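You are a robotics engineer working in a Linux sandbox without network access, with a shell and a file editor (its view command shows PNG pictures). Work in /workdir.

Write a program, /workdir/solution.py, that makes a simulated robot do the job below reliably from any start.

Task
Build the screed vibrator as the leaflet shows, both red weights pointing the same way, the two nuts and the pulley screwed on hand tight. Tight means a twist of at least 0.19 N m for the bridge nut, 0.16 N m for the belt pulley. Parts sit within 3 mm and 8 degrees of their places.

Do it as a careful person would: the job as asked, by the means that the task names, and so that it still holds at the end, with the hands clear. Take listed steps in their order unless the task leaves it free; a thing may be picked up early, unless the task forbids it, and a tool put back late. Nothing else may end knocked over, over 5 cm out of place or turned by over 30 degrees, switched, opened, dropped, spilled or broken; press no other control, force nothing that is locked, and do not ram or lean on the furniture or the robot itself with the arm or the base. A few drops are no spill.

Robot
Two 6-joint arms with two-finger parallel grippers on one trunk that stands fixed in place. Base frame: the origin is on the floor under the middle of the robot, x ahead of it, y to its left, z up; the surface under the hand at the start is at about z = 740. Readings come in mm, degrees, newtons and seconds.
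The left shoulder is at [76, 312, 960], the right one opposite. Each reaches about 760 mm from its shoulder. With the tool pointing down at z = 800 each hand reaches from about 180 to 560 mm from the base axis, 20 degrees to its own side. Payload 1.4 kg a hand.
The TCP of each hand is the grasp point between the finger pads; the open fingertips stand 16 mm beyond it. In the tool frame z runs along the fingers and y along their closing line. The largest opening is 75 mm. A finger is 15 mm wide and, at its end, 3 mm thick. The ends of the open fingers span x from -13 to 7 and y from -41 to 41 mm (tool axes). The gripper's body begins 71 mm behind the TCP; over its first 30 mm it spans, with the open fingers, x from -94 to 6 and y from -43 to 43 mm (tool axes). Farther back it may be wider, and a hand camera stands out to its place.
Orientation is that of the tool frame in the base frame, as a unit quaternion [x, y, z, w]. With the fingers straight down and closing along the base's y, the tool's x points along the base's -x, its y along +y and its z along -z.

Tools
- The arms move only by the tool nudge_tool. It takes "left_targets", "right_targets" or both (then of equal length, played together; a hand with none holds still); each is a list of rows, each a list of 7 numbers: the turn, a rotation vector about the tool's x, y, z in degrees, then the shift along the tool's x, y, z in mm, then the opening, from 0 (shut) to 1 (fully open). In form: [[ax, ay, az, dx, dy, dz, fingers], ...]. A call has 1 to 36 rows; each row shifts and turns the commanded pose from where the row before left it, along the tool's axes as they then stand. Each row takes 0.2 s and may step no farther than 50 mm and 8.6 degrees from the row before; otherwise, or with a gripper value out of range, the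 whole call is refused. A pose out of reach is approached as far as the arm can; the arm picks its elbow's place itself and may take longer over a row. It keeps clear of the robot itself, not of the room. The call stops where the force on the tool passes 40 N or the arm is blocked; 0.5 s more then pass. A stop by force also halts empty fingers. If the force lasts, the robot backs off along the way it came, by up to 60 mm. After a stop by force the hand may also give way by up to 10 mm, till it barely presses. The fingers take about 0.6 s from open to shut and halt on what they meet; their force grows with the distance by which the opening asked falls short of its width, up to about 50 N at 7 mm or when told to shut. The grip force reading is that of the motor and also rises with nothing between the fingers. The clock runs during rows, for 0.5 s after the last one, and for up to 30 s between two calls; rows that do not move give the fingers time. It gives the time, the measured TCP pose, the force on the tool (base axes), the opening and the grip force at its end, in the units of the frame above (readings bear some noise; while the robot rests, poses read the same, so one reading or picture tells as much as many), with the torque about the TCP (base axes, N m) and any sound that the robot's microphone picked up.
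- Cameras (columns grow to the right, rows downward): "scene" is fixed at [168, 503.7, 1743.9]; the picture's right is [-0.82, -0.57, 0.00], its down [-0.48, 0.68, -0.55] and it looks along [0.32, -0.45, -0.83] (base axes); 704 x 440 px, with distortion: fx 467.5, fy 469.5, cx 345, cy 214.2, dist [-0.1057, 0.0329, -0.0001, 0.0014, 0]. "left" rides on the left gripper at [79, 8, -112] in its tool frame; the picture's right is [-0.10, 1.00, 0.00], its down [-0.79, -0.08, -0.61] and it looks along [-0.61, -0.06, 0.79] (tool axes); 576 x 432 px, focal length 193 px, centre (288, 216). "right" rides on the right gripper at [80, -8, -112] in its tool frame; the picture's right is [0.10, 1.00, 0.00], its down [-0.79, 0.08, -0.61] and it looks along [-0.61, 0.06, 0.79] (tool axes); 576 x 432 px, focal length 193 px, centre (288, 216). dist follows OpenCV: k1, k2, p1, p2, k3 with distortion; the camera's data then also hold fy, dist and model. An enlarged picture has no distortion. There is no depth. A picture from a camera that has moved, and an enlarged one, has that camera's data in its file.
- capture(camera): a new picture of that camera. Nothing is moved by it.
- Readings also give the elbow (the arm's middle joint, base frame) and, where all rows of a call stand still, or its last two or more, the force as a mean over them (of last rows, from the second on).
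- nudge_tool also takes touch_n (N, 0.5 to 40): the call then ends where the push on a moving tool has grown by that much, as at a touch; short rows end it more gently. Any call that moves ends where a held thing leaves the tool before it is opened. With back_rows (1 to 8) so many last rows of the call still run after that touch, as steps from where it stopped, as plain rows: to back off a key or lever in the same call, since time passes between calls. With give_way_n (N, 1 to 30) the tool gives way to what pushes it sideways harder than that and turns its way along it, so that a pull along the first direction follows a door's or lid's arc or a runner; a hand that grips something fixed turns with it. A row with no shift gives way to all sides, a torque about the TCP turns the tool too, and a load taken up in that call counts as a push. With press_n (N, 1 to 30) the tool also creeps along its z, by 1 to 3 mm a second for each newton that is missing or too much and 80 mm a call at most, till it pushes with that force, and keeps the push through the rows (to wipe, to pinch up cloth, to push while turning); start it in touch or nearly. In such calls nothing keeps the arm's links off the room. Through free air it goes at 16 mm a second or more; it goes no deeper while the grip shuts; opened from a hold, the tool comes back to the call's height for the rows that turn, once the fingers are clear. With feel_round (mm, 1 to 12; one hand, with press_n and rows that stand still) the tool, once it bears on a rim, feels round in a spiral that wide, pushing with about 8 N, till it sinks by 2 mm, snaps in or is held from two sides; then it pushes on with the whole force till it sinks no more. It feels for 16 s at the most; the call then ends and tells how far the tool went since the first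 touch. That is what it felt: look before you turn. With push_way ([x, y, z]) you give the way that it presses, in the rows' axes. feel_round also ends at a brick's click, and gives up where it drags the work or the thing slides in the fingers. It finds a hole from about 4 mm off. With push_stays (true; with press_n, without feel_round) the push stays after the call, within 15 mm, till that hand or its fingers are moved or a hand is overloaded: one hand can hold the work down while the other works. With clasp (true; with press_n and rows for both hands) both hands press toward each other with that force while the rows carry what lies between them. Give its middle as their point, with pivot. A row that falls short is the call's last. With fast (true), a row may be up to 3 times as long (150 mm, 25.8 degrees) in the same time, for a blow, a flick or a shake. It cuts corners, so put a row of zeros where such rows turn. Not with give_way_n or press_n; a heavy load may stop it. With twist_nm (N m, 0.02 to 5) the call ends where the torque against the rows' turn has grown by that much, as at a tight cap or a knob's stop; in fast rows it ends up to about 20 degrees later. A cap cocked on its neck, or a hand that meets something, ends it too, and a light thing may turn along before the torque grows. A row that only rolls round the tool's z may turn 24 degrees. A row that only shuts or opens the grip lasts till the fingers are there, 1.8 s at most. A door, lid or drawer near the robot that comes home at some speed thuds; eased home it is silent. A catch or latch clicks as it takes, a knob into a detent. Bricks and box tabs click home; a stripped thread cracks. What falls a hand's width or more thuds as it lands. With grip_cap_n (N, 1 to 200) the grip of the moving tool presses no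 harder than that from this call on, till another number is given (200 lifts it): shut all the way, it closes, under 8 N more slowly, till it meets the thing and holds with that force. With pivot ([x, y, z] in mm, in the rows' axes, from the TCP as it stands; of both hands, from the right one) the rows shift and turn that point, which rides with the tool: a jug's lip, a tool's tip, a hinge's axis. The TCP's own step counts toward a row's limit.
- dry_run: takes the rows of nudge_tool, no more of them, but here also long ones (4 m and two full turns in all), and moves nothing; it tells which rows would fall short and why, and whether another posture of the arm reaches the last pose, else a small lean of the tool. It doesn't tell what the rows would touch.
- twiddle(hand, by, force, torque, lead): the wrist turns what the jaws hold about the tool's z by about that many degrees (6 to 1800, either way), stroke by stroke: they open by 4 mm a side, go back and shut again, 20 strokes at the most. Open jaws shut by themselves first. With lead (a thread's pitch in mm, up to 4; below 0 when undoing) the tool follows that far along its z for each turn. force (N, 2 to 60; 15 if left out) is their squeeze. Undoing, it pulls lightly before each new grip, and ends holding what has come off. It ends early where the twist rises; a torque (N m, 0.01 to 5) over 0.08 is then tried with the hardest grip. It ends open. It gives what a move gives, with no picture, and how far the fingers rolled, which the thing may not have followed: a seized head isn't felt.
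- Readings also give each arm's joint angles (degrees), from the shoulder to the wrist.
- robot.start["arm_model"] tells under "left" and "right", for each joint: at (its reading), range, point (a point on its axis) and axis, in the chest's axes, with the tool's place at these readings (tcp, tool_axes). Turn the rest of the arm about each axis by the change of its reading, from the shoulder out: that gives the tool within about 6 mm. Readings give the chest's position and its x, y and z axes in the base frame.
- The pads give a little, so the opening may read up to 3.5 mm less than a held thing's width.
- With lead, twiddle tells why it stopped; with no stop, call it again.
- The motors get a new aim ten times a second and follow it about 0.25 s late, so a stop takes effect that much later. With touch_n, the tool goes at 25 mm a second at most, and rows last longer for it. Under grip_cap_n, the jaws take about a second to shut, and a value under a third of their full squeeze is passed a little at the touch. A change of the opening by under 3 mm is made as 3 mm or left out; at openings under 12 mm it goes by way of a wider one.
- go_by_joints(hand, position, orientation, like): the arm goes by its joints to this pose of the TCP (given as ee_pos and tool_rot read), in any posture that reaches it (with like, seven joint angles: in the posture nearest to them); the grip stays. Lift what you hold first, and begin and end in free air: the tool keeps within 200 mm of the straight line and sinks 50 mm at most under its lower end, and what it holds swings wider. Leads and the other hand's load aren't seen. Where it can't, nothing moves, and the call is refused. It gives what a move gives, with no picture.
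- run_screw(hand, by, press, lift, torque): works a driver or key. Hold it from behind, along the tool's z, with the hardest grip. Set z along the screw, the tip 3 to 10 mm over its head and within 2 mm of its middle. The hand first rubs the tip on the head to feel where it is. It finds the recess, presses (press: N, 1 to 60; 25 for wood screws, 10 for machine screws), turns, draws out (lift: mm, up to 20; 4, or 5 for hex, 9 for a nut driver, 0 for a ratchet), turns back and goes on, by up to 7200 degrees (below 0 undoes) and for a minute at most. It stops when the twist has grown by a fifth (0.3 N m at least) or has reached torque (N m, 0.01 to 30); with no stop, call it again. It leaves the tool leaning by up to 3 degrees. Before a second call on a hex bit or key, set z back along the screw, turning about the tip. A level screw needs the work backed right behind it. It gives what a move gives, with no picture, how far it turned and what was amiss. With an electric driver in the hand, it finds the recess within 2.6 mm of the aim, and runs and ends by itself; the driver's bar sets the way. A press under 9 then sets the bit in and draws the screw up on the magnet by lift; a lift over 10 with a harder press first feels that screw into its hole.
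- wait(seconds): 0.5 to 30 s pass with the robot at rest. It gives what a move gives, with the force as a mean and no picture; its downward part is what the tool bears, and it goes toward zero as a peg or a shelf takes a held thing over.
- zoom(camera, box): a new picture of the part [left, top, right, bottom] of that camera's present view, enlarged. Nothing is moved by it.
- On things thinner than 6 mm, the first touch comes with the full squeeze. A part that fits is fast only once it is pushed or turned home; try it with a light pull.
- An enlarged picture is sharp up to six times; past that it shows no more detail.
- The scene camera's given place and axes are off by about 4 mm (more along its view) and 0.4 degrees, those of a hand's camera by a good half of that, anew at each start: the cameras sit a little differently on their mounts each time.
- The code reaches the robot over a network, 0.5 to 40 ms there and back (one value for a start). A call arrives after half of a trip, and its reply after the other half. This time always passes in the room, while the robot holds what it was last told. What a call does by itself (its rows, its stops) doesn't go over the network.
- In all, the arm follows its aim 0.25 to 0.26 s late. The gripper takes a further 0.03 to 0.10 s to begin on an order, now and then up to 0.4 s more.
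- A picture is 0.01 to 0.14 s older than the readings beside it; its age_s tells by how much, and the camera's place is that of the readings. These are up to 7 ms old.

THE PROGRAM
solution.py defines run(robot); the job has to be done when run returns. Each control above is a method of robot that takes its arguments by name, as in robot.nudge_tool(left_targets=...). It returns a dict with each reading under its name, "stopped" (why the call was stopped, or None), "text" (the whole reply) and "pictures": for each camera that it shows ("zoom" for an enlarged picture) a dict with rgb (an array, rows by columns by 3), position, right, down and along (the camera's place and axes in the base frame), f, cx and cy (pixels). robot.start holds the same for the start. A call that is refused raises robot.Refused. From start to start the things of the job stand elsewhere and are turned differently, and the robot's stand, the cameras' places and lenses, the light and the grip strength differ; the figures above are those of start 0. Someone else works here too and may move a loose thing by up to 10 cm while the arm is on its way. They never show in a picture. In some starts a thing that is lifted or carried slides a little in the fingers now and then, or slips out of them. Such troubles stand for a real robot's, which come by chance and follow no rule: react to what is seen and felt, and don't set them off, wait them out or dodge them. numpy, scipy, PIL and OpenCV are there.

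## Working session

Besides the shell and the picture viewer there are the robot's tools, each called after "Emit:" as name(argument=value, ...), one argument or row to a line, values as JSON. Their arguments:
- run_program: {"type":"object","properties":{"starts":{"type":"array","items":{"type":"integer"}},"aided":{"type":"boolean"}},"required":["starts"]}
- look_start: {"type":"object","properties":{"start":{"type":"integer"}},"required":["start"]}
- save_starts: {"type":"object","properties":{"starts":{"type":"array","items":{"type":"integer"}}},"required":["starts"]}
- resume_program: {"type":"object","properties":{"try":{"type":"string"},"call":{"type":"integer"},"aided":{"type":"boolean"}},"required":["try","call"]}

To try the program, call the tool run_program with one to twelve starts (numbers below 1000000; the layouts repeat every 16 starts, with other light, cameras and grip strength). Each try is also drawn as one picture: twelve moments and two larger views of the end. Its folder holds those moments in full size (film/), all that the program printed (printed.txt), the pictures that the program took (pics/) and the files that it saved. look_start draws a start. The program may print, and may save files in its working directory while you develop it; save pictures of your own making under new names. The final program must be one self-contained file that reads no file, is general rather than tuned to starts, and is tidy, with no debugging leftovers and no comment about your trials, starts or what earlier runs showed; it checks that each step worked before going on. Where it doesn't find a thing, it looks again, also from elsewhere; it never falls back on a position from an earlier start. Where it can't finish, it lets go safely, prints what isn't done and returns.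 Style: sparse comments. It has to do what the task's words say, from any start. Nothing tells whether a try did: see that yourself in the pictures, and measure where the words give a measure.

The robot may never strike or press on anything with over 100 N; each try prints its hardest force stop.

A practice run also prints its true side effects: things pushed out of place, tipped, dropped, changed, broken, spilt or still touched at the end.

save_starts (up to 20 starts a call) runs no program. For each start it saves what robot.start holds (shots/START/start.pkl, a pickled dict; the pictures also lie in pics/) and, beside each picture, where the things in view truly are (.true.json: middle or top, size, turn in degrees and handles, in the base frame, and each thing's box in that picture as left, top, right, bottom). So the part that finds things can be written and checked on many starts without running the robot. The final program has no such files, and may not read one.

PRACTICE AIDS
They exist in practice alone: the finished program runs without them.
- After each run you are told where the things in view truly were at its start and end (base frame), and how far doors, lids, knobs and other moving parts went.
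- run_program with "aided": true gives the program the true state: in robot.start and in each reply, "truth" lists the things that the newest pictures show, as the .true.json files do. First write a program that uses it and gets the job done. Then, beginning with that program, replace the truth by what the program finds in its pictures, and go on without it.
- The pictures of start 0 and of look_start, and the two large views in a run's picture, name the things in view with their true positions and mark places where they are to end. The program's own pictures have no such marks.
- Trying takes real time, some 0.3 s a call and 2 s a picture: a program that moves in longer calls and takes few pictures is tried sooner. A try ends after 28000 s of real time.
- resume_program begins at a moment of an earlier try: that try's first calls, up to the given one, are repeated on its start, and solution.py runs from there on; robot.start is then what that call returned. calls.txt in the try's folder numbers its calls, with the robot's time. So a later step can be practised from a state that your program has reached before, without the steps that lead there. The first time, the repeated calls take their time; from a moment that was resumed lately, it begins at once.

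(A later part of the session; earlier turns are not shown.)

```bash
cd /workdir; cat src/i_job.py; cat dev/dbg.py dev/full.py build.py dev/ed.py
```

```text
# ---------------------------------------------------------------- the assembly

WEIGHTS_YAW = 270    # heavy side toward the robot, where the hand has room between the posts
HOVER = 25.0


@dataclass(eq=False)
class Stage:
    """One step of the leaflet. Levels are those of the part's underside over the bench."""
    name: str
    kind: Kind
    level: float                # when it is home
    entry: float                # where it meets what it goes on
    rest: float                 # from where on it may be let go
    yaws: tuple = tuple(range(0, 360, 10))
    at: tuple = (0, 0)
    rides: bool = False         # on the shaft
    press: float = 12.0
    pitch: float = 0.0
    part: Part = None

    def rises(self, over=HOVER):
        """The heights over home through which the hand carries the part; bearings are pressed the last way."""
        return steps_to(self.entry + over - self.level, self.rest - 2 - self.level if self.kind is BEARING else 0)


def leaflet():
    shaft_yaws = tuple(WEIGHTS_YAW + sixth + more for sixth in SIXTHS for more in (0, -6, 6))
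    return [Stage("lower bearing", BEARING, SEAT_FLOOR, 24.7, 26, press=28),
            Stage("shaft", SHAFT, SHAFT_LEVEL, 30.8, 27, shaft_yaws, press=0),
            Stage("lower weight", WEIGHT, 37, SHAFT_TOP, 85, rides=True),
            Stage("spacer", SPACER, 55, SHAFT_TOP, 85, rides=True),
            Stage("upper weight", WEIGHT, 68, SHAFT_TOP, 85, rides=True),
            Stage("upper bearing", BEARING, 88.3, SHAFT_TOP, 107.5, rides=True, press=28),
            Stage("bridge", BRIDGE, 90.2, SHAFT_TOP, 103, (90, 270), press=20),
            *(Stage(f"{which} nut", NUT, 104.5, STUD_TOP, 118.5, at=at, pitch=2.0) for which, at in zip(("first", "second"), POSTS)),
            Stage("pulley", PULLEY, 109.5, SHAFT_TOP, 119, pitch=1.75)]


def reddish(rgb):
    r, g, b = cv2.GaussianBlur(rgb, (0, 0), 1).astype(float).transpose(2, 0, 1) + 4
    return (r > 1.8 * g) & (r > 1.8 * b)


class Assembly:
    """Fits the parts one after the other and checks each of them."""

    def __init__(self, bench):
        self.bench, self.survey, self.stages = bench, Survey(bench), leaflet()
        self.handler = Handler(bench, self.survey)
        self.done = []

    def fitted(self, kind):
        return [stage.part for stage in self.stages if stage.kind is kind and stage.part and stage.part.state == "fitted"]

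    def place(self, stage, like=None):
        """The pose of the part at home, turned like the given one."""
        if stage.rides:
            T = self.fitted(SHAFT)[0].pose @ shift(z=stage.level - SHAFT_LEVEL)
        else:
            T = self.bench.base.pose @ shift(*stage.at, stage.level)
        return T if like is None else T @ spin(bearing_of((inv(T) @ like)[:, 0]))

    def goals(self, stage):
        if stage.kind is not WEIGHT:
            return [self.place(stage) @ spin(yaw) for yaw in stage.yaws]
        below = [part for part in self.fitted(WEIGHT) if part is not stage.part]
        return [self.place(stage, below[0].pose)] if below else [self.place(stage) @ spin(yaw) for yaw in SIXTHS]

    def finishes(self, stage, planner):
        if stage.pitch:
            return planner.screwing(self.place(stage)[:3, 3], stage.rises())
        return planner.finishes(self.goals(stage), stage.rises())

    # ---- measuring

    def sight_shaft(self, hand):
        """Measures how the shaft leans in its bearing, and while it is bare how it is turned."""
        bench, shaft = self.bench, self.fitted(SHAFT)[0]
        riders = [stage.part for stage in self.stages if stage.rides and stage.part and stage.part.state == "fitted"]
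        stand = self.place(self.stages[1], shaft.pose)
        top = [stage for stage in self.done if stage.rides and stage.kind is BEARING]
        shape = SHAFT.shape[3:] + [Moved(body, shift(z=stage.level - SHAFT_LEVEL)) for stage in top for body in BEARING.shape]
        view = hand.look(apply(stand, (0, 0, 78)), 36)
        into, others = inv(hand.camera(view)), bench.screens(view, [shaft, *(stage.part for stage in top)])
        poses = [into @ stand @ about((0, 0, 6), rot(lean)) for lean in disc(6, 1.5)]
        moves = disc(1.5, 0.5) @ (into @ stand)[:3, :3].T
        fit = view.find(shape, poses, moves, 0.4, (2, 2, 0.1 if riders else 3, 0.5, 0.5, 0.5), others)
        if riders:
            fit = view.refine(shape, fit.pose, (6, 6, 0.1, 0.05, 0.05, 0.3), (3, 2, 1.5, 1, 1), others, prior=into @ stand)
        else:
            fits = [view.refine(shape, fit.pose @ spin(yaw), (1, 1, 4, 0.3, 0.3, 0.3), (3, 2, 1.5, 1, 1), others) for yaw in range(-24, 31, 6)]
            fit = max(fits, key=lambda f: f.quality)
        E = inv(into @ stand) @ fit.pose  #DBG
        log("shaft", fit.quality, fit.seen, E[:3, 3], rotvec(E), "top", apply(E, (0, 0, 95))[:2], "yaw", bearing_of((inv(into @ bench.base.pose) @ fit.pose)[:, 0]))  #DBG
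        keep("shaft", view, shape, fit.pose, others)  #DBG
        if fit.quality < 0.4 or fit.seen < 0.1:
            return False
        move = inv(into) @ fit.pose @ inv(shaft.pose)
        for part in (shaft, *riders):
            part.pose = move @ part.pose
        return True

    def shaft_off_axis(self):
        """The way from the shaft's end to where it would be if the shaft stood upright."""
        end = SHAFT.height * UP
        return (apply(self.place(self.stages[1]), end) - apply(self.fitted(SHAFT)[0].pose, end)) * (1, 1, 0)

    def gauge(self, hand, stage, span):
        """How far a part is short of home, within a span over it; None if it is not seen there."""
        part, kind = stage.part, stage.kind
        home = self.place(stage, part.pose)
        view = hand.look(apply(home, (*kind.middle, (kind.height + span) / 2)), max(kind.radius, (kind.height + span) / 2) + 8)
        into, others = inv(hand.camera(view)), self.bench.screens(view, [part])
        guess, middle = into @ home @ shift(z=span / 2), (0, 0, kind.height / 2)
        moves = disc(1, 0.5, np.arange(-span / 2 - 2, span / 2 + 2, 0.6)) @ guess[:3, :3].T
        turns = range(-30, 30, 5) if kind.period in (60, 360) else (0,)
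        fit = view.find(kind.shape, [guess @ spin(turn) for turn in turns], moves, 0.5, (1, 1, 4, 0.3, 0.3, 3), others)
        if fit.quality < kind.sure and not kind.period:
            poses = [guess @ about(middle, rot(lean)) for lean in disc(18, 6)]
            fit = max(fit, view.find(kind.shape, poses, moves, 0.5, (4, 4, 4, 1, 1, 3), others), key=lambda f: f.quality)
        E = inv(into @ home) @ fit.pose
        log("gauge", stage.name, fit.quality, fit.seen, E[:3, 3], rotvec(E))  #DBG
        keep("gauge", view, kind.shape, fit.pose, others)  #DBG
        if fit.quality < 0.5:
            return None
        part.pose = home @ E
        return float(E[2, 3])

    def short_of_home(self, hand, stage):
        for _ in range(2):
            if (short := self.gauge(hand, stage, stage.rest - stage.level)) is not None:
                return short
            hand.slide(shift(z=4), 4)
            self.bench.orient(hand)
        raise Trouble(f"the {stage.name} is not seen at its place")

    def weights_yaw(self, hand):
        """Where the red weights point, from what shows of them under the bridge."""
        bench, weights = self.bench, self.fitted(WEIGHT)
        view = hand.look(apply(bench.base.pose, (0, 0, 62)), 68)
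        base = inv(hand.camera(view)) @ bench.base.pose
        above = [(p.kind.shape, base @ inv(bench.base.pose) @ p.pose) for kind in (BRIDGE, NUT, PULLEY) for p in self.fitted(kind)]
        free = ~view.silhouette([*view.blockers, *above, ([body for body in BASE.shape if body.z1 > 30], base)], 2)
        red, levels = reddish(view.rgb) & free, [stage.level for stage in self.stages if stage.kind is WEIGHT]

        def agreement(yaw):
            mask = view.silhouette([(WEIGHT.shape, base @ shift(z=level) @ spin(yaw)) for level in levels]) & free
            return (mask & red).sum() / max(1, (mask | red).sum())

        yaw = max(range(0, 360, 3), key=agreement)
        log("weights", yaw, agreement(yaw), red.sum())  #DBG
        for part, level in zip(weights, levels):
            part.pose = bench.base.pose @ shift(z=level) @ spin(yaw)
        keep("weights", view, WEIGHT.shape, base @ shift(z=68) @ spin(yaw), above)  #DBG
        return yaw

    # ---- moving finely

    def aim(self, hand, goal, points, within, lead=None, tries=8):
        """Brings points of the tool to rest where the goal has them; gives the joints' lead that did it."""
        command = hand.joints_for(goal) + (hand.lead() if lead is None else lead)
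        points = np.atleast_2d(points)
        for attempt in range(tries):
            if hand.swoop(command, 14):
                raise Trouble("the arm was stopped")
            self.bench.orient(hand)
            misses, turn = hand.error(goal, points)
            miss, worst = misses.mean(0), np.linalg.norm(misses[:, :2], axis=1).max()
            log("aim", miss, turn)  #DBG
            turn *= attempt < 2 or norm(turn) > 0.8 or worst > norm(miss[:2]) + 0.4
            gain = 1.0 if attempt < 2 or worst > 2 else 0.6
            move = shift(*(gain * miss)) @ about(apply(hand.pose(), points.mean(0)), rot(gain * turn))
            command = command + hand.joints_for(move @ hand.pose()) - hand.joints_for(hand.pose())
            if worst < within * (1 + 0.1 * attempt) and -6 < miss[2] < within + 1.3 and norm(turn) < 1.5 * within + 0.4:
                break
        if worst > 3:
            raise Trouble("the hand does not come to rest at its aim")
        return command - hand.joints_for(goal)

    def offset(self, hand, goal):
        """Where the held part is in the axes of its goal."""
        return (inv(goal) @ hand.pose() @ hand.held.in_hand)[:3, 3]

    def line_up(self, hand, stage, goal):
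        """Holds the part just over what it goes on; gives its goal as now measured."""
        part, bench = hand.held, self.bench
        holes = [(-POST_Y, 0, 0), (POST_Y, 0, 0)] if stage.kind is BRIDGE else [(0, 0, 0)]
        bench.orient(hand)
        self.handler.inspect(hand)
        if stage.rides:
            self.sight_shaft(hand)
            goal = min(self.goals(stage), key=lambda T: norm(rotvec(inv(goal) @ T))) if stage.kind is WEIGHT else self.place(stage, goal)
        for _ in range(3):
            if not stage.kind.period:
                part.in_hand = twin_near(part.kind, part.in_hand, inv(hand.pose()) @ goal)
            if Planner(bench, part, 2.5).placing(hand, inv(part.in_hand), [goal], stage.rises(10)) is None:
                raise Trouble(f"the {part.kind.name} cannot be fitted as it sits in the fingers")
            self.aim(hand, goal @ shift(z=stage.entry + 5 - stage.level) @ inv(part.in_hand), apply(part.in_hand, holes), 0.7)
            if self.handler.inspect(hand) < 0.8:
                break
        return goal

    def sink(self, hand, stage, goal):
        """Lowers the held part, working it on where it catches; tells whether it can be let go there."""
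        point, axis = hand.held.in_hand[:3, 3], goal[:3, 2]
        enough = stage.rest - stage.level if stage.pitch or stage.kind is BEARING else 1.5
        twists = (0, 4, -8, 13, -18, 24, -30) if stage.kind is WEIGHT else (0, 0.6, -1.2, 1.2) if stage.kind is BRIDGE else (0, 3, -6, 6)
        moving = True
        for i, twist in enumerate(twists):
            if moving:
                hand.lower(point, -axis, self.offset(hand, goal)[2] + 3, 2)
            before = self.offset(hand, goal)[2]
            if twist and before > enough:
                hand.turn(apply(hand.pose(), point), twist, step=1.5, down=min(2.5 + i, 5))
            else:
                hand.push(point, -3 * UP)
            self.bench.orient(hand)
            offset = self.offset(hand, goal)
            log("sink", stage.name, twist, before, offset, rotvec(inv(goal) @ hand.pose() @ hand.held.in_hand))  #DBG
            if offset[2] < enough or offset[2] > stage.entry - stage.level - 1.5 > 20:
                break
            if moving := offset[2] < before - 2:
                hand.push(point, -0.5 * UP)
        return offset[2] < stage.rest - stage.level and (offset[2] < stage.entry - stage.level - 4 or norm(offset[:2]) < 1.6)

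    def put_on(self, stage):
        """Fetches the part and brings it onto its seat; it is still held then."""
        plan = self.handler.fetch(stage.kind.name, lambda planner: self.finishes(stage, planner))
        hand, goal = plan.hand, plan.goal
        stage.part, hand.fix = hand.held, np.eye(4)
        self.bench.travel(hand, hand.joints_for(goal @ shift(z=stage.rises()[-1]) @ inv(stage.part.in_hand)))
        for _ in range(3):
            goal = self.line_up(hand, stage, goal)
            if self.sink(hand, stage, goal):
                return plan
            hand.push(stage.part.in_hand[:3, 3], 0 * UP)
            hand.slide(shift(z=stage.rises()[-1] - self.offset(hand, goal)[2]), 6)
        raise Trouble(f"the {stage.name} does not go on")

    def back_off(self, hand):
        tips = apply(hand.pose(), PAD)
        hand.slide(shift(z=max(25, self.bench.height_to_clear(shift(*tips)))), 8)

    def hover(self, hand, T, jaws, rise):
        hand.fix, hand.jaws = np.eye(4), jaws
        self.bench.travel(hand, hand.joints_for(shift(z=rise) @ T))
        self.bench.orient(hand)

    def touch(self, part, force, jaws):
        """Sets the fingertips on top of a fitted part; gives the hand and the point between them."""
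        top = apply(part.pose, part.kind.height * UP)
        rise = max(25, self.bench.height_to_clear(shift(*top)))
        plan = Planner(self.bench, part).pressing(top, rise, force, jaws)
        if plan is None:
            raise Trouble(f"there is no room to press on the {part.kind.name}")
        hand, tip = plan.hand, lowest_tip(plan.grip[:3, :3]) * (1, 0, 1)
        self.hover(hand, plan.grip, jaws, rise)
        self.aim(hand, shift(z=7) @ plan.grip, tip, 1.0)
        hand.lower(tip, -UP, 30, 2)
        return hand, tip

    def press(self, stage, force):
        """Presses a part home with a fingertip on either side of its bore, a little against the weights' pull."""
        hand, tip = self.touch(stage.part, force, PRESS_JAWS)
        way = -UP + (0.12 * self.fitted(WEIGHT)[0].pose[:3, 1] if stage.rides else 0)
        for share in (0.2, 0.45, 0.7, 1.0, 1.0, 0.4, 0):
            hand.push(tip, share * force * way)
            log("press", share * force, apply(inv(self.bench.base.pose) @ hand.pose(), tip), hand.force)  #DBG
        self.back_off(hand)
        return hand

    def right_shaft(self):
        """The weights tip the shaft in its bearing; a fingertip on its end draws it upright."""
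        move, light_side = self.shaft_off_axis(), self.fitted(WEIGHT)[0].pose[:3, 1]
        way = (move + light_side) / norm(move + light_side)
        hand, tip = self.touch(self.fitted(SHAFT)[0], 8, 0)
        hand.push(tip, -8 * UP)
        gone = hand.lower(tip, way, norm(move) + 1, 4)
< truncated lines 280-301 >
...and
            self.handler.let_go(hand, "fitted")
            self.back_off(hand)
        presses = 0
        for attempt in range(6):
            self.bench.orient(hand)
            if self.fitted(SHAFT):
                self.sight_shaft(hand)
            short = self.short_of_home(hand, stage)
            if short < 2.3 and lean_of(inv(self.place(stage)) @ stage.part.pose) < 4 and (presses or stage.kind is not BEARING):
                return
            if stage.kind is BRIDGE and short > 6 and attempt % 3 < 2:
                hand = self.right_shaft()
            elif stage.press and presses < 3:
                hand, presses = self.press(stage, stage.press * (1 + 0.12 * presses)), presses + 1
        raise Trouble(f"the {stage.name} does not go home")

    def fit_bridge(self, stage):
        if not self.fitted(BRIDGE):
            self.sight_shaft(self.watch(stage))
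            for _ in range(2):
                if norm(self.shaft_off_axis()) > 1.8:
                    hand = self.right_shaft()
                    self.bench.orient(hand)
                    self.sight_shaft(hand)
        self.stack(stage)
        for fixed in (self.stages[1], *(s for s in self.stages if s.rides), stage):
            fixed.part.pose = self.place(fixed, fixed.part.pose)
        self.bench.landmarks.append(stage.part)

    def turn_back(self, stage, plan):
        tool = self.place(stage, plan.goal) @ plan.grip
        angle = wrap(bearing_of(tool[:, 1]) - bearing_of(plan.hand.pose()[:, 1]) - 60) + 60
        plan.hand.turn(self.place(stage)[:3, 3], angle, rise=10)

    def regrip(self, stage, plan, lead):
        """Brings the open jaws to the beginning of the stroke; gives how far from home the part is, and the lead."""
        hand, part = plan.hand, stage.part
        self.turn_back(stage, plan)
        if lead is None:
            self.bench.orient(hand)
            self.gauge(hand, stage, stage.rest - stage.level)
        short = (inv(self.place(stage)) @ part.pose)[2, 3]
        goal = twin_near(stage.kind, self.place(stage, part.pose), plan.goal) @ plan.grip
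        lead = self.aim(hand, shift(z=short + 1) @ goal, PAD, 1.6, lead, 5)
        short = self.short_of_home(hand, stage)
        for _ in range(5):
            miss = hand.error(shift(z=max(short, 0)) @ goal, PAD)[0][2]
            if -1.5 < miss < 3:
                break
            log("finish", miss)  #DBG
            hand.slide(shift(z=miss), 3)
        return short, lead

    def stroke(self, stage, hand, angle, down=0.0, aside=0.0, **options):
        """Turns the part clockwise and lets go of it; gives how far the hand went, and whether the twist stopped it."""
        part, home = stage.part, self.place(stage)
        if not hand.held:
            hand.set_jaws(0)
            if not hand.grips(stage.kind):
                raise Trouble(f"the fingers missed the {stage.name}")
        if aside:
            ends = [about(home[:3, 3], rz(turn)) @ hand.pose() for turn in (0, -angle)]
            aside = max((aside, -aside), key=lambda force: min(
                joint_margin(hand.side, hand.leaning(hand.joints_for(T), PAD, force * T[:3, 1] - down * UP)) for T in ends))
            for share in (0.5, 1):
                hand.push(PAD, share * (aside * hand.pose()[:3, 1] - down * UP))
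        start, pose = hand.heading(), hand.pose() @ part.in_hand if hand.held else part.pose
        stopped = hand.turn(home[:3, 3], -angle, -stage.pitch * angle / 360, down=down, aside=aside, **options)
        if stopped:
            hand.turn(home[:3, 3], -3, step=1.5)
        turned = wrap(start - hand.heading() - 60) + 60
        log("stroke", stage.name, angle, turned, bool(stopped), "torque", hand.torque[2] + np.cross((hand.pose() - home)[:3, 3], hand.force)[2] / 1000, hand.force, hand.opening)  #DBG
        if aside:
            hand.push(PAD, 0.4 * (aside * hand.pose()[:3, 1] - down * UP))
        if stopped or aside:
            hand.push(PAD, 0 * UP)
        short = max(0, (inv(home) @ pose)[2, 3] - stage.pitch * turned / 360)
        part.pose, part.state, hand.held = self.place(stage, pose @ spin(-turned)) @ shift(z=short), "fitted", None
        hand.set_jaws(screwing_jaws(stage.kind))
        return turned, bool(stopped)

    def start_thread(self, stage):
        if stage.part and stage.part.state == "fitted":
            plan = best_of(self.finishes(stage, Planner(self.bench, stage.part)))
            if plan is None:
                raise Trouble(f"there is no room to turn the {stage.name}")
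            self.hover(plan.hand, plan.goal @ plan.grip, screwing_jaws(stage.kind), stage.rises()[-1])
        else:
            plan = self.put_on(stage)
            self.stroke(stage, plan.hand, plan.stroke, down=2, twist_nm=0.35)
        return plan

    def screw_nut(self, stage):
        plan, lead = self.start_thread(stage), None
        for _ in range(int(3600 / plan.stroke)):
            short, lead = self.regrip(stage, plan, lead)
            angle = wrap(plan.hand.heading() - (bearing_of((plan.goal @ plan.grip)[:, 1]) - 90)) + plan.stroke
            turned, stopped = self.stroke(stage, plan.hand, angle, down=1, step=8 if short > 2.3 else 4, twist_nm=0.35)
            if stopped and turned < 12 and short < 2.3:
                self.turn_back(stage, plan)
                return self.back_off(plan.hand)
        raise Trouble(f"the {stage.name} does not come tight")

    def screw_pulley(self, stage):
        """The shaft turns freely, so the last strokes brake it by bearing on it."""
        plan, lead = self.start_thread(stage), None
        hand, yaw, turned, braking, tight = plan.hand, None, 0, False, False
        for _ in range(int(4800 / plan.stroke)):
            short, lead = self.regrip(stage, plan, lead)
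            before, yaw = yaw, self.weights_yaw(hand)
            follows = before is not None and abs(wrap(before - yaw - turned)) < (10 if braking else turned / 2)
            tight = tight or braking and follows and short < 2.3
            braking = braking or follows
            to_go = (yaw - WEIGHTS_YAW + 4) % 360 - 4
            if tight and to_go < 5:
                return self.back_off(hand)
            if tight:
                turned, _ = self.stroke(stage, hand, min(to_go, plan.stroke), step=5)
            elif braking:
                turned, _ = self.stroke(stage, hand, 55, down=22, aside=20, step=4)
            else:
                turned, _ = self.stroke(stage, hand, plan.stroke, down=1)
        raise Trouble(f"the {stage.name} does not come tight")

    def recover(self, stage):
        self.handler.free_hands()
        if self.survey.missing():
            self.survey.search(next((hand for hand in self.bench.hands if not hand.parked), None))

    def build(self):
        for stage in self.stages[len(self.done):]:
            step = {BRIDGE: self.fit_bridge, NUT: self.screw_nut, PULLEY: self.screw_pulley}.get(stage.kind, self.stack)
            for attempt in range(8):
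                try:
                    if attempt:
                        self.recover(stage)
                    step(stage)
                    break
                except Trouble as trouble:
                    print(f"{stage.name}: {trouble}")
            else:
                raise Trouble(f"the {stage.name} could not be fitted")
            self.done.append(stage)
            checkpoint(self)  #DBG

    def leave(self):
        with suppress(Trouble):
            if any(hand.held for hand in self.bench.hands):
                self.handler.free_hands()
        for hand in self.bench.hands:
            with suppress(Trouble):
                self.bench.park(hand)


def run(robot):
    assembly = Assembly(Bench(robot))
    try:
        assembly.bench.get_bearings()
        assembly.survey.everything()
        assembly.build()
    except Trouble as trouble:
        print(f"Gave up: {trouble}. Not done:", ", ".join(s.name for s in assembly.stages if s not in assembly.done))
    assembly.leave()

# ======== development only ========
import pickle, os, time, glob, json
np.set_printoptions(precision=2,suppress=True,linewidth=170)
def draw(view,shape,T,im=None,scale=1.5,others=(),col=None):
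    if im is None: im=cv2.resize(view.rgb,None,fx=scale,fy=scale,interpolation=cv2.INTER_CUBIC)
    P,D,_=view.edges(shape,T,others)
    if len(P):
        X=apply(T,P); uv=view.pixels(X); n=(view.pixels(X+.2*D@T[:3,:3].T)-uv)[:,::-1]*(1,-1); n/=np.linalg.norm(n,axis=1)[:,None]+1e-9
        d,w=view.match(uv,n,1.)
        for p,q in zip((uv+.5)*scale-.5,w): cv2.circle(im,tuple(np.round(p*16).astype(int)),14,col or ((0,255,0) if q>.3 else (255,0,255)),-1,cv2.LINE_AA,4)
    return im
T0=time.time(); CALLS=[]; KEPT=[0]
QUIET=set()
def log(*a):
    if a[0] in QUIET: return
    print(f'[{len(CALLS)}]',*[(round(x,2) if isinstance(x,float) else x) for x in a],flush=True)
def keep(name,view,shape,T,others=()):
    KEPT[0]+=1
    os.makedirs('k',exist_ok=True)
    cv2.imwrite(f'k/{len(CALLS):04d}_{name}.jpg',draw(view,shape,T,others=others)[...,::-1],[1,88])
class Rec:
    def __init__(s,robot):
        s.r=robot; s.start=robot.start; s.Refused=robot.Refused; s.truth=robot.start.get('truth')
    def __getattr__(s,n):
        f=getattr(s.r,n)
        def g(**k):
            t=time.time(); r=f(**k)
            d={a:b for a,b in r.items() if a!='pictures'}; d['pictures']={a:{c:x for c,x in b.items() if c!='rgb'} for a,b in r.get('pictures',{}).items()}
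            d['real']=time.time()-t; CALLS.append((n,k,d))
            if r.get('truth'): s.truth=r['truth']
            return r
        return g
def savelog(): pickle.dump(CALLS,open('log.pkl','wb'))
def extra(r): return [l for l in r['text'].split('\n') if not l.startswith(('left_','right_','chest','clock')) and 'joints allow' not in l]
KINDS={'sealed bearing':BEARING,'vibrator shaft':SHAFT,'eccentric weight':WEIGHT,'brass spacer':SPACER,'bearing bridge':BRIDGE,'bridge nut':NUT,'belt pulley':PULLEY,'shaft block':BLOCK}
def from_truth(t):
    k=KINDS[t['name']]
    return Part(k,frame(rz(t['yaw']+(30 if k is NUT else 0)),(*t['centre'][:2],740))@shift(*np.negative(k.middle)))
def seed(b,truth):
    b.parts=[from_truth(t) for t in truth if t['name'] in KINDS]
    if not any(p.kind is BLOCK for p in b.parts): b.parts.append(Part(BLOCK,b.base.pose@shift(80,200)))
def dump(b,name):
    st=dict(ground=b.ground,base=b.base.pose,level=b.level,clutter=b.clutter,parts=[('lying' if p.kind is LYING_SHAFT else p.kind.name,p.pose,p.state,p.in_hand) for p in b.parts],
      sightings=[(h.name,*r) for h,*r in b.sightings],
      hands=[{**{k:v for k,v in h.__dict__.items() if k not in('robot','held','reply')},'held':b.parts.index(h.held) if h.held else None} for h in b.hands])
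    pickle.dump(st,open(f'{name}.pkl','wb')); print(name,len(CALLS),end='; ',flush=True)
def restore(robot,path):
    st=pickle.load(open(path,'rb')); b=Bench.__new__(Bench); b.robot=robot; K={k.name:k for k in KINDS.values()}; K['lying']=LYING_SHAFT
    b.base=Part(BASE,st['base'],'fixture'); b.level=st['level']; b.clutter=st['clutter']
    b.parts=[Part(K[n],p,s,i) for n,p,s,i in st['parts']]; b.hands=[]
    for d in st['hands']:
        h=Hand.__new__(Hand); h.__dict__.update(d); h.robot=robot; h.resting=False; h.held=None if d['held'] is None else b.parts[d['held']]; b.hands.append(h)
    b.ground=st.get('ground'); b.failures=[]; b.landmarks=[]
    H={h.name:h for h in b.hands}; b.sightings=[(H[n],*r[:2]) for n,*r in st['sightings']]
    return b
def tr(robot,name,near=(520,50)):
    c=[t for t in robot.truth or [] if t['name']==name]
    if not c: return None
    t=min(c,key=lambda t:norm(np.array(t['centre'])[:2]-near)); return [*t['centre'],t.get('tilt'),t['yaw']]

def keep_mask(name,view,colours,bench,tried):
    im=view.rgb.copy(); w=colours.wood; im[~w]=(im[~w]*.7+np.array((0,30,70))).astype(np.uint8)
    im=cv2.resize(im,None,fx=1.5,fy=1.5)
    for shape,T in bench.screens(view): draw(view,shape,T,im)
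    for uv in tried: cv2.drawMarker(im,tuple((uv*1.5).astype(int)),(255,0,0))
    os.makedirs('k',exist_ok=True); cv2.imwrite(f'k/{len(CALLS):04d}_{name}.jpg',im[...,::-1],[1,85])
def keep_map(sv,name='map'):
    im=np.zeros((*sv.seen.shape,3),np.uint8); im[sv.seen]=(90,90,90); im[sv.bare]=(70,130,170); b=sv.bench
    P=sv.grid.reshape(-1,3)+(b.level+5)*UP
    for boxes,col in ((b.clutter,(0,0,255)),([x for p in [b.base,*b.parts] for x in p.boxes()],(0,255,0))):
        for bx in boxes: im[(Obstacles([bx],0).gaps(P)[0]<0).reshape(sv.seen.shape)]=col
    os.makedirs('k',exist_ok=True); cv2.imwrite(f'k/{name}.png',cv2.resize(im.transpose(1,0,2)[::-1,::-1],None,fx=2,fy=2,interpolation=0))
LOGF=[None]
def log(*a):
    if a[0] in QUIET: return
    line=' '.join([f'[{len(CALLS)} {time.time()-T0:.0f}s]',*[str(round(x,2) if isinstance(x,float) else x) for x in a]])
    if LOGF[0]: LOGF[0].write(line+'\n'); LOGF[0].flush()
    else: print(line,flush=True)
def checkpoint(A):
    n=len(A.done); b=A.bench
    if b.robot is None: return
    pickle.dump([b.parts.index(s.part) if s.part else None for s in A.stages],open(f'c{n}.stages','wb'))
    dump(b,f'c{n}'); savelog(); log('DONE',n,A.done[-1].name if n else 'survey')
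def resume(robot,path,n):
    b=restore(robot,f'{path}/c{n}.pkl'); A=Assembly(b)
    for s,i in zip(A.stages,pickle.load(open(f'{path}/c{n}.stages','rb'))): s.part=None if i is None else b.parts[i]
    A.done=A.stages[:n]; b.landmarks=[s.part for s in A.done if s.kind is BRIDGE]; return A
def run(robot):
    import traceback
    robot=Rec(robot); QUIET.update(['cal','base','yellow','fingers','   try']); LOGF[0]=open('log.txt','w')
    global print
    def print(*a,_p=print,**k):
        _p(*a,**k); log('PRINT',*a)
    A=Assembly(Bench(robot))
    try:
        A.bench.get_bearings(); A.survey.everything(); checkpoint(A)
        A.build()
    except Trouble as t: print('GAVE UP',t)
    except Exception: print(traceback.format_exc()[-900:])
    try: A.leave()
    finally: savelog(); print('time',round(time.time()-T0))
#!/usr/bin/env python3
"""build.py [main]  : dev build with dev/<main>.py appended;  build.py final : strip #DBG"""
import sys,glob,re,os
os.chdir('/workdir')
src=''.join(open(f).read() for f in sorted(glob.glob('src/*.py')))
mode=sys.argv[1] if len(sys.argv)>1 else 'lib'
open('dev/lib.py','w').write(src+open('dev/dbg.py').read())
if mode=='final':
    src=''.join(l for l in src.splitlines(True) if '#DBG' not in l).rstrip()+'\n'
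    open('solution.py','w').write(src)
elif mode!='lib':
    open('solution.py','w').write(src+open('dev/dbg.py').read()+open(f'dev/{mode}.py').read())
def sub(f,a,b,n=1):
    f='/workdir/'+f; s=open(f).read(); assert a in s,(f,a); open(f,'w').write(s.replace(a,b,n))
def span(f,a,b,new):
    """replace from the start of a up to (not including) b; b=None -> to the end"""
    f='/workdir/'+f; s=open(f).read(); i=s.index(a); j=len(s) if b is None else s.index(b,i+1); open(f,'w').write(s[:i]+new+s[j:])
```

```bash
cd /workdir; sed -n 222,268p src/i_job.py; ls runs | tail -15
```

```text
                break
            if moving := offset[2] < before - 2:
                hand.push(point, -0.5 * UP)
        return offset[2] < stage.rest - stage.level and (offset[2] < stage.entry - stage.level - 4 or norm(offset[:2]) < 1.6)

    def put_on(self, stage):
        """Fetches the part and brings it onto its seat; it is still held then."""
        plan = self.handler.fetch(stage.kind.name, lambda planner: self.finishes(stage, planner))
        hand, goal = plan.hand, plan.goal
        stage.part, hand.fix = hand.held, np.eye(4)
        self.bench.travel(hand, hand.joints_for(goal @ shift(z=stage.rises()[-1]) @ inv(stage.part.in_hand)))
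        for _ in range(3):
            goal = self.line_up(hand, stage, goal)
            if self.sink(hand, stage, goal):
                return plan
            hand.push(stage.part.in_hand[:3, 3], 0 * UP)
            hand.slide(shift(z=stage.rises()[-1] - self.offset(hand, goal)[2]), 6)
        raise Trouble(f"the {stage.name} does not go on")

    def back_off(self, hand):
        tips = apply(hand.pose(), PAD)
        hand.slide(shift(z=max(25, self.bench.height_to_clear(shift(*tips)))), 8)

    def hover(self, hand, T, jaws, rise):
        hand.fix, hand.jaws = np.eye(4), jaws
        self.bench.travel(hand, hand.joints_for(shift(z=rise) @ T))
        self.bench.orient(hand)

    def touch(self, part, force, jaws):
        """Sets the fingertips on top of a fitted part; gives the hand and the point between them."""
        top = apply(part.pose, part.kind.height * UP)
        rise = max(25, self.bench.height_to_clear(shift(*top)))
        plan = Planner(self.bench, part).pressing(top, rise, force, jaws)
        if plan is None:
            raise Trouble(f"there is no room to press on the {part.kind.name}")
        hand, tip = plan.hand, lowest_tip(plan.grip[:3, :3]) * (1, 0, 1)
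        self.hover(hand, plan.grip, jaws, rise)
        self.aim(hand, shift(z=7) @ plan.grip, tip, 1.0)
        hand.lower(tip, -UP, 30, 2)
        return hand, tip

    def press(self, stage, force):
        """Presses a part home with a fingertip on either side of its bore, a little against the weights' pull."""
        hand, tip = self.touch(stage.part, force, PRESS_JAWS)
        way = -UP + (0.12 * self.fitted(WEIGHT)[0].pose[:3, 1] if stage.rides else 0)
        for share in (0.2, 0.45, 0.7, 1.0, 1.0, 0.4, 0):
            hand.push(tip, share * force * way)
046_start0
046_start3
046_start8
047_start16
047_start17
047_start18
047_start20
047_start21
047_start22
047_start23
047_start24
047_start25
047_start27
047_start29
047_start31
```

```bash
cd /workdir; for s in 17 20; do echo == $s; grep -n "sink shaft\|shaft \|gauge shaft\|PRINT" runs/047_start$s/log.txt | head -24 | cut -c1-200; done
```

```text
== 17
3:[62 105s] blob [511.91 274.45 750.75] 16.18 shaft 0.84
16:[101 228s] PRINT c0 101
58:[176 294s] PRINT c1 176
60:[176 294s] plan shaft [511.7  274.56] left move 61.02 gap 7.0 tilt 22.0 to [290.   0.] 0.0
61:[180 300s] sight shaft 13 0.77 1.0 [-0.57  5.04 -3.76]
63:[188 303s] sight shaft 6 0.8 1.0 [ 0.27 -1.03 -0.47]
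67:[210 314s] held shaft 0.71 0.82 [0.29 0.54 0.28] [ 0.62  0.63 -0.39] 18.6
68:[213 317s] held shaft 0.83 0.82 [ 0.12 -0.02 -0.34] [-0.02  0.27  0.44] 18.6
70:[224 328s] put down shaft [288.96  -0.33 740.75] -60.13
71:[225 330s] plan shaft [288.96  -0.33] right fit 30.76 gap 7.0 tilt 22.0 to [ 569.93 -121.79] 0.0
72:[229 335s] sight shaft 13 0.83 1.0 [-0.42  9.72  0.4 ]
74:[237 339s] sight shaft 6 0.86 1.0 [ 1.15 -1.04  0.13]
78:[261 350s] held shaft 0.85 0.89 [-0.56 -0.36  0.41] [-0.08  0.39  0.12] 18.6
80:[265 355s] held shaft 0.77 0.89 [ 0.02 -0.06  0.04] [-0.02 -0.    0.11] 18.6
92:[282 368s] held shaft 0.79 0.89 [ 0.01 -0.05 -0.08] [-0.09 -0.03  0.03] 18.6
94:[288 375s] sink shaft 0 5.36 [0.07 1.16 6.66] [ 0.19  0.32 -0.  ]
97:[292 379s] sink shaft 3 6.66 [0.02 0.73 6.63] [0.33 0.03 2.32]
99:[295 382s] sink shaft -6 6.63 [0.38 0.85 6.2 ] [ 0.02  0.33 -3.24]
101:[298 386s] sink shaft 6 6.2 [0.12 0.59 5.84] [0.12 0.12 2.37]
103:[304 392s] shaft 0.51 0.87 [ 1.29 -1.54  0.09] [-4.08 -2.59 -2.2 ] top [-2.86  5.3 ] yaw -95.76
104:[305 392s] gauge shaft 0.81 1.0 [0.15 0.2  6.16] [0.55 0.23 0.85]
106:[307 394s] shaft 0.49 0.87 [ 1.33 -1.51  0.07] [-4.09 -2.62 -0.56] top [-2.98  5.29] yaw -95.38
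107:[308 394s] gauge shaft 0.8 1.0 [-0.24  0.96  4.96] [0.42 0.07 0.28]
109:[310 396s] shaft 0.48 0.9 [-0.25  1.34  0.06] [-1.92 -1.44 -0.36] top [-2.63  4.53] yaw -95.44
== 20
12:[77 188s] blob [687.57 191.44 749.41] 23.69 shaft 0.86
14:[102 209s] PRINT c0 102
62:[193 282s] PRINT c1 193
64:[193 282s] plan shaft [685.79 190.98] left move 55.19 gap 7.0 tilt 44.0 to [365. 500.] 0.0
66:[197 284s] sight shaft 13 0.9 1.0 [-0.08 -0.01 -1.35]
69:[204 287s] sight shaft 6 0.87 1.0 [-0.65 -1.1   0.49]
73:[216 297s] held shaft 0.51 0.77 [-13.33  -0.29   7.37] [-1.34  7.16  1.4 ] 15.0
74:[219 303s] held shaft 0.45 0.8 [-0.44  0.08 -0.  ] [ 0.04 -0.15  0.13] 15.0
76:[231 311s] put down shaft [374.5  505.3  739.41] 29.87
77:[232 312s] plan shaft [374.5 505.3] left fit 30.99 gap 7.0 tilt 22.0 to [525.78  57.21] 0.0
78:[235 314s] sight shaft 13 0.88 1.0 [-0.93 -0.29 -1.31]
80:[245 319s] sight shaft 6 0.87 1.0 [-0.47  0.54 -0.1 ]
84:[261 327s] held shaft 0.82 0.83 [ 0.24 -0.09  0.29] [-0.05  0.46  0.33] 18.5
86:[265 332s] held shaft 0.69 0.84 [-1.2   0.49 -1.64] [ 0.44  1.11 -0.05] 18.5
96:[279 342s] held shaft 0.84 0.84 [ 1.79 -0.06 -1.24] [-0.06 -1.58  0.18] 18.5
105:[291 351s] held shaft 0.84 0.84 [-0.03 -0.    0.04] [-0.02 -0.    0.1 ] 18.5
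107:[297 358s] sink shaft 0 5.13 [ 0.92 -0.17  5.99] [ 0.02 -0.82  0.17]
109:[300 361s] sink shaft 3 5.99 [ 0.76 -0.06  5.98] [-0.27 -0.75  2.54]
111:[303 365s] sink shaft -6 5.98 [ 0.73 -0.12  5.63] [ 0.09 -0.78 -2.98]
113:[306 368s] sink shaft 6 5.63 [ 0.81 -0.1   5.03] [-0.49 -0.87  2.46]
116:[313 374s] shaft 0.55 0.86 [-1.52  0.3   0.11] [-0.38  3.96  0.38] top [5.04 0.95] yaw -27.06
117:[314 375s] gauge shaft 0.85 1.0 [0.88 0.31 4.63] [-0.4  -0.79  0.02]
119:[316 376s] shaft 0.54 0.86 [-1.99  0.32  0.11] [-0.37  4.33 -0.06] top [5.18 0.93] yaw -27.11
120:[317 377s] gauge shaft 0.85 1.0 [0.9  0.26 4.52] [-0.38 -0.78  0.09]
```

```bash
cd /workdir; sed -n 268,312p src/i_job.py
```

```text
            hand.push(tip, share * force * way)
            log("press", share * force, apply(inv(self.bench.base.pose) @ hand.pose(), tip), hand.force)  #DBG
        self.back_off(hand)
        return hand

    def right_shaft(self):
        """The weights tip the shaft in its bearing; a fingertip on its end draws it upright."""
        move, light_side = self.shaft_off_axis(), self.fitted(WEIGHT)[0].pose[:3, 1]
        way = (move + light_side) / norm(move + light_side)
        hand, tip = self.touch(self.fitted(SHAFT)[0], 8, 0)
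        hand.push(tip, -8 * UP)
        gone = hand.lower(tip, way, norm(move) + 1, 4)
        log("right shaft", move, gone, hand.force)  #DBG
        for force in (way - 4 * UP, 0 * UP):
            hand.push(tip, force)
        self.back_off(hand)
        return hand

    def watch(self, stage):
        """Brings a hand's camera to a part on the base."""
        point = self.place(stage)[:3, 3]
        for hand in sorted(self.bench.hands, key=lambda h: norm(shoulder(h.side) - point)):
            if (joints := self.bench.viewpoint(hand, point, 0, 15, 0, 130)) is not None:
                self.hover(hand, hand.model(joints), FULL_OPENING, 0)
                return hand
        raise Trouble(f"the {stage.name} cannot be looked at")

    # ---- the steps

    def stack(self, stage):
        if stage.part and stage.part.state == "fitted":
            hand = self.watch(stage)
        else:
            hand = self.put_on(stage).hand
            self.handler.let_go(hand, "fitted")
            self.back_off(hand)
        presses = 0
        for attempt in range(6):
            self.bench.orient(hand)
            if self.fitted(SHAFT):
                self.sight_shaft(hand)
            short = self.short_of_home(hand, stage)
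            if short < 2.3 and lean_of(inv(self.place(stage)) @ stage.part.pose) < 4 and (presses or stage.kind is not BEARING):
                return
            if stage.kind is BRIDGE and short > 6 and attempt % 3 < 2:
```

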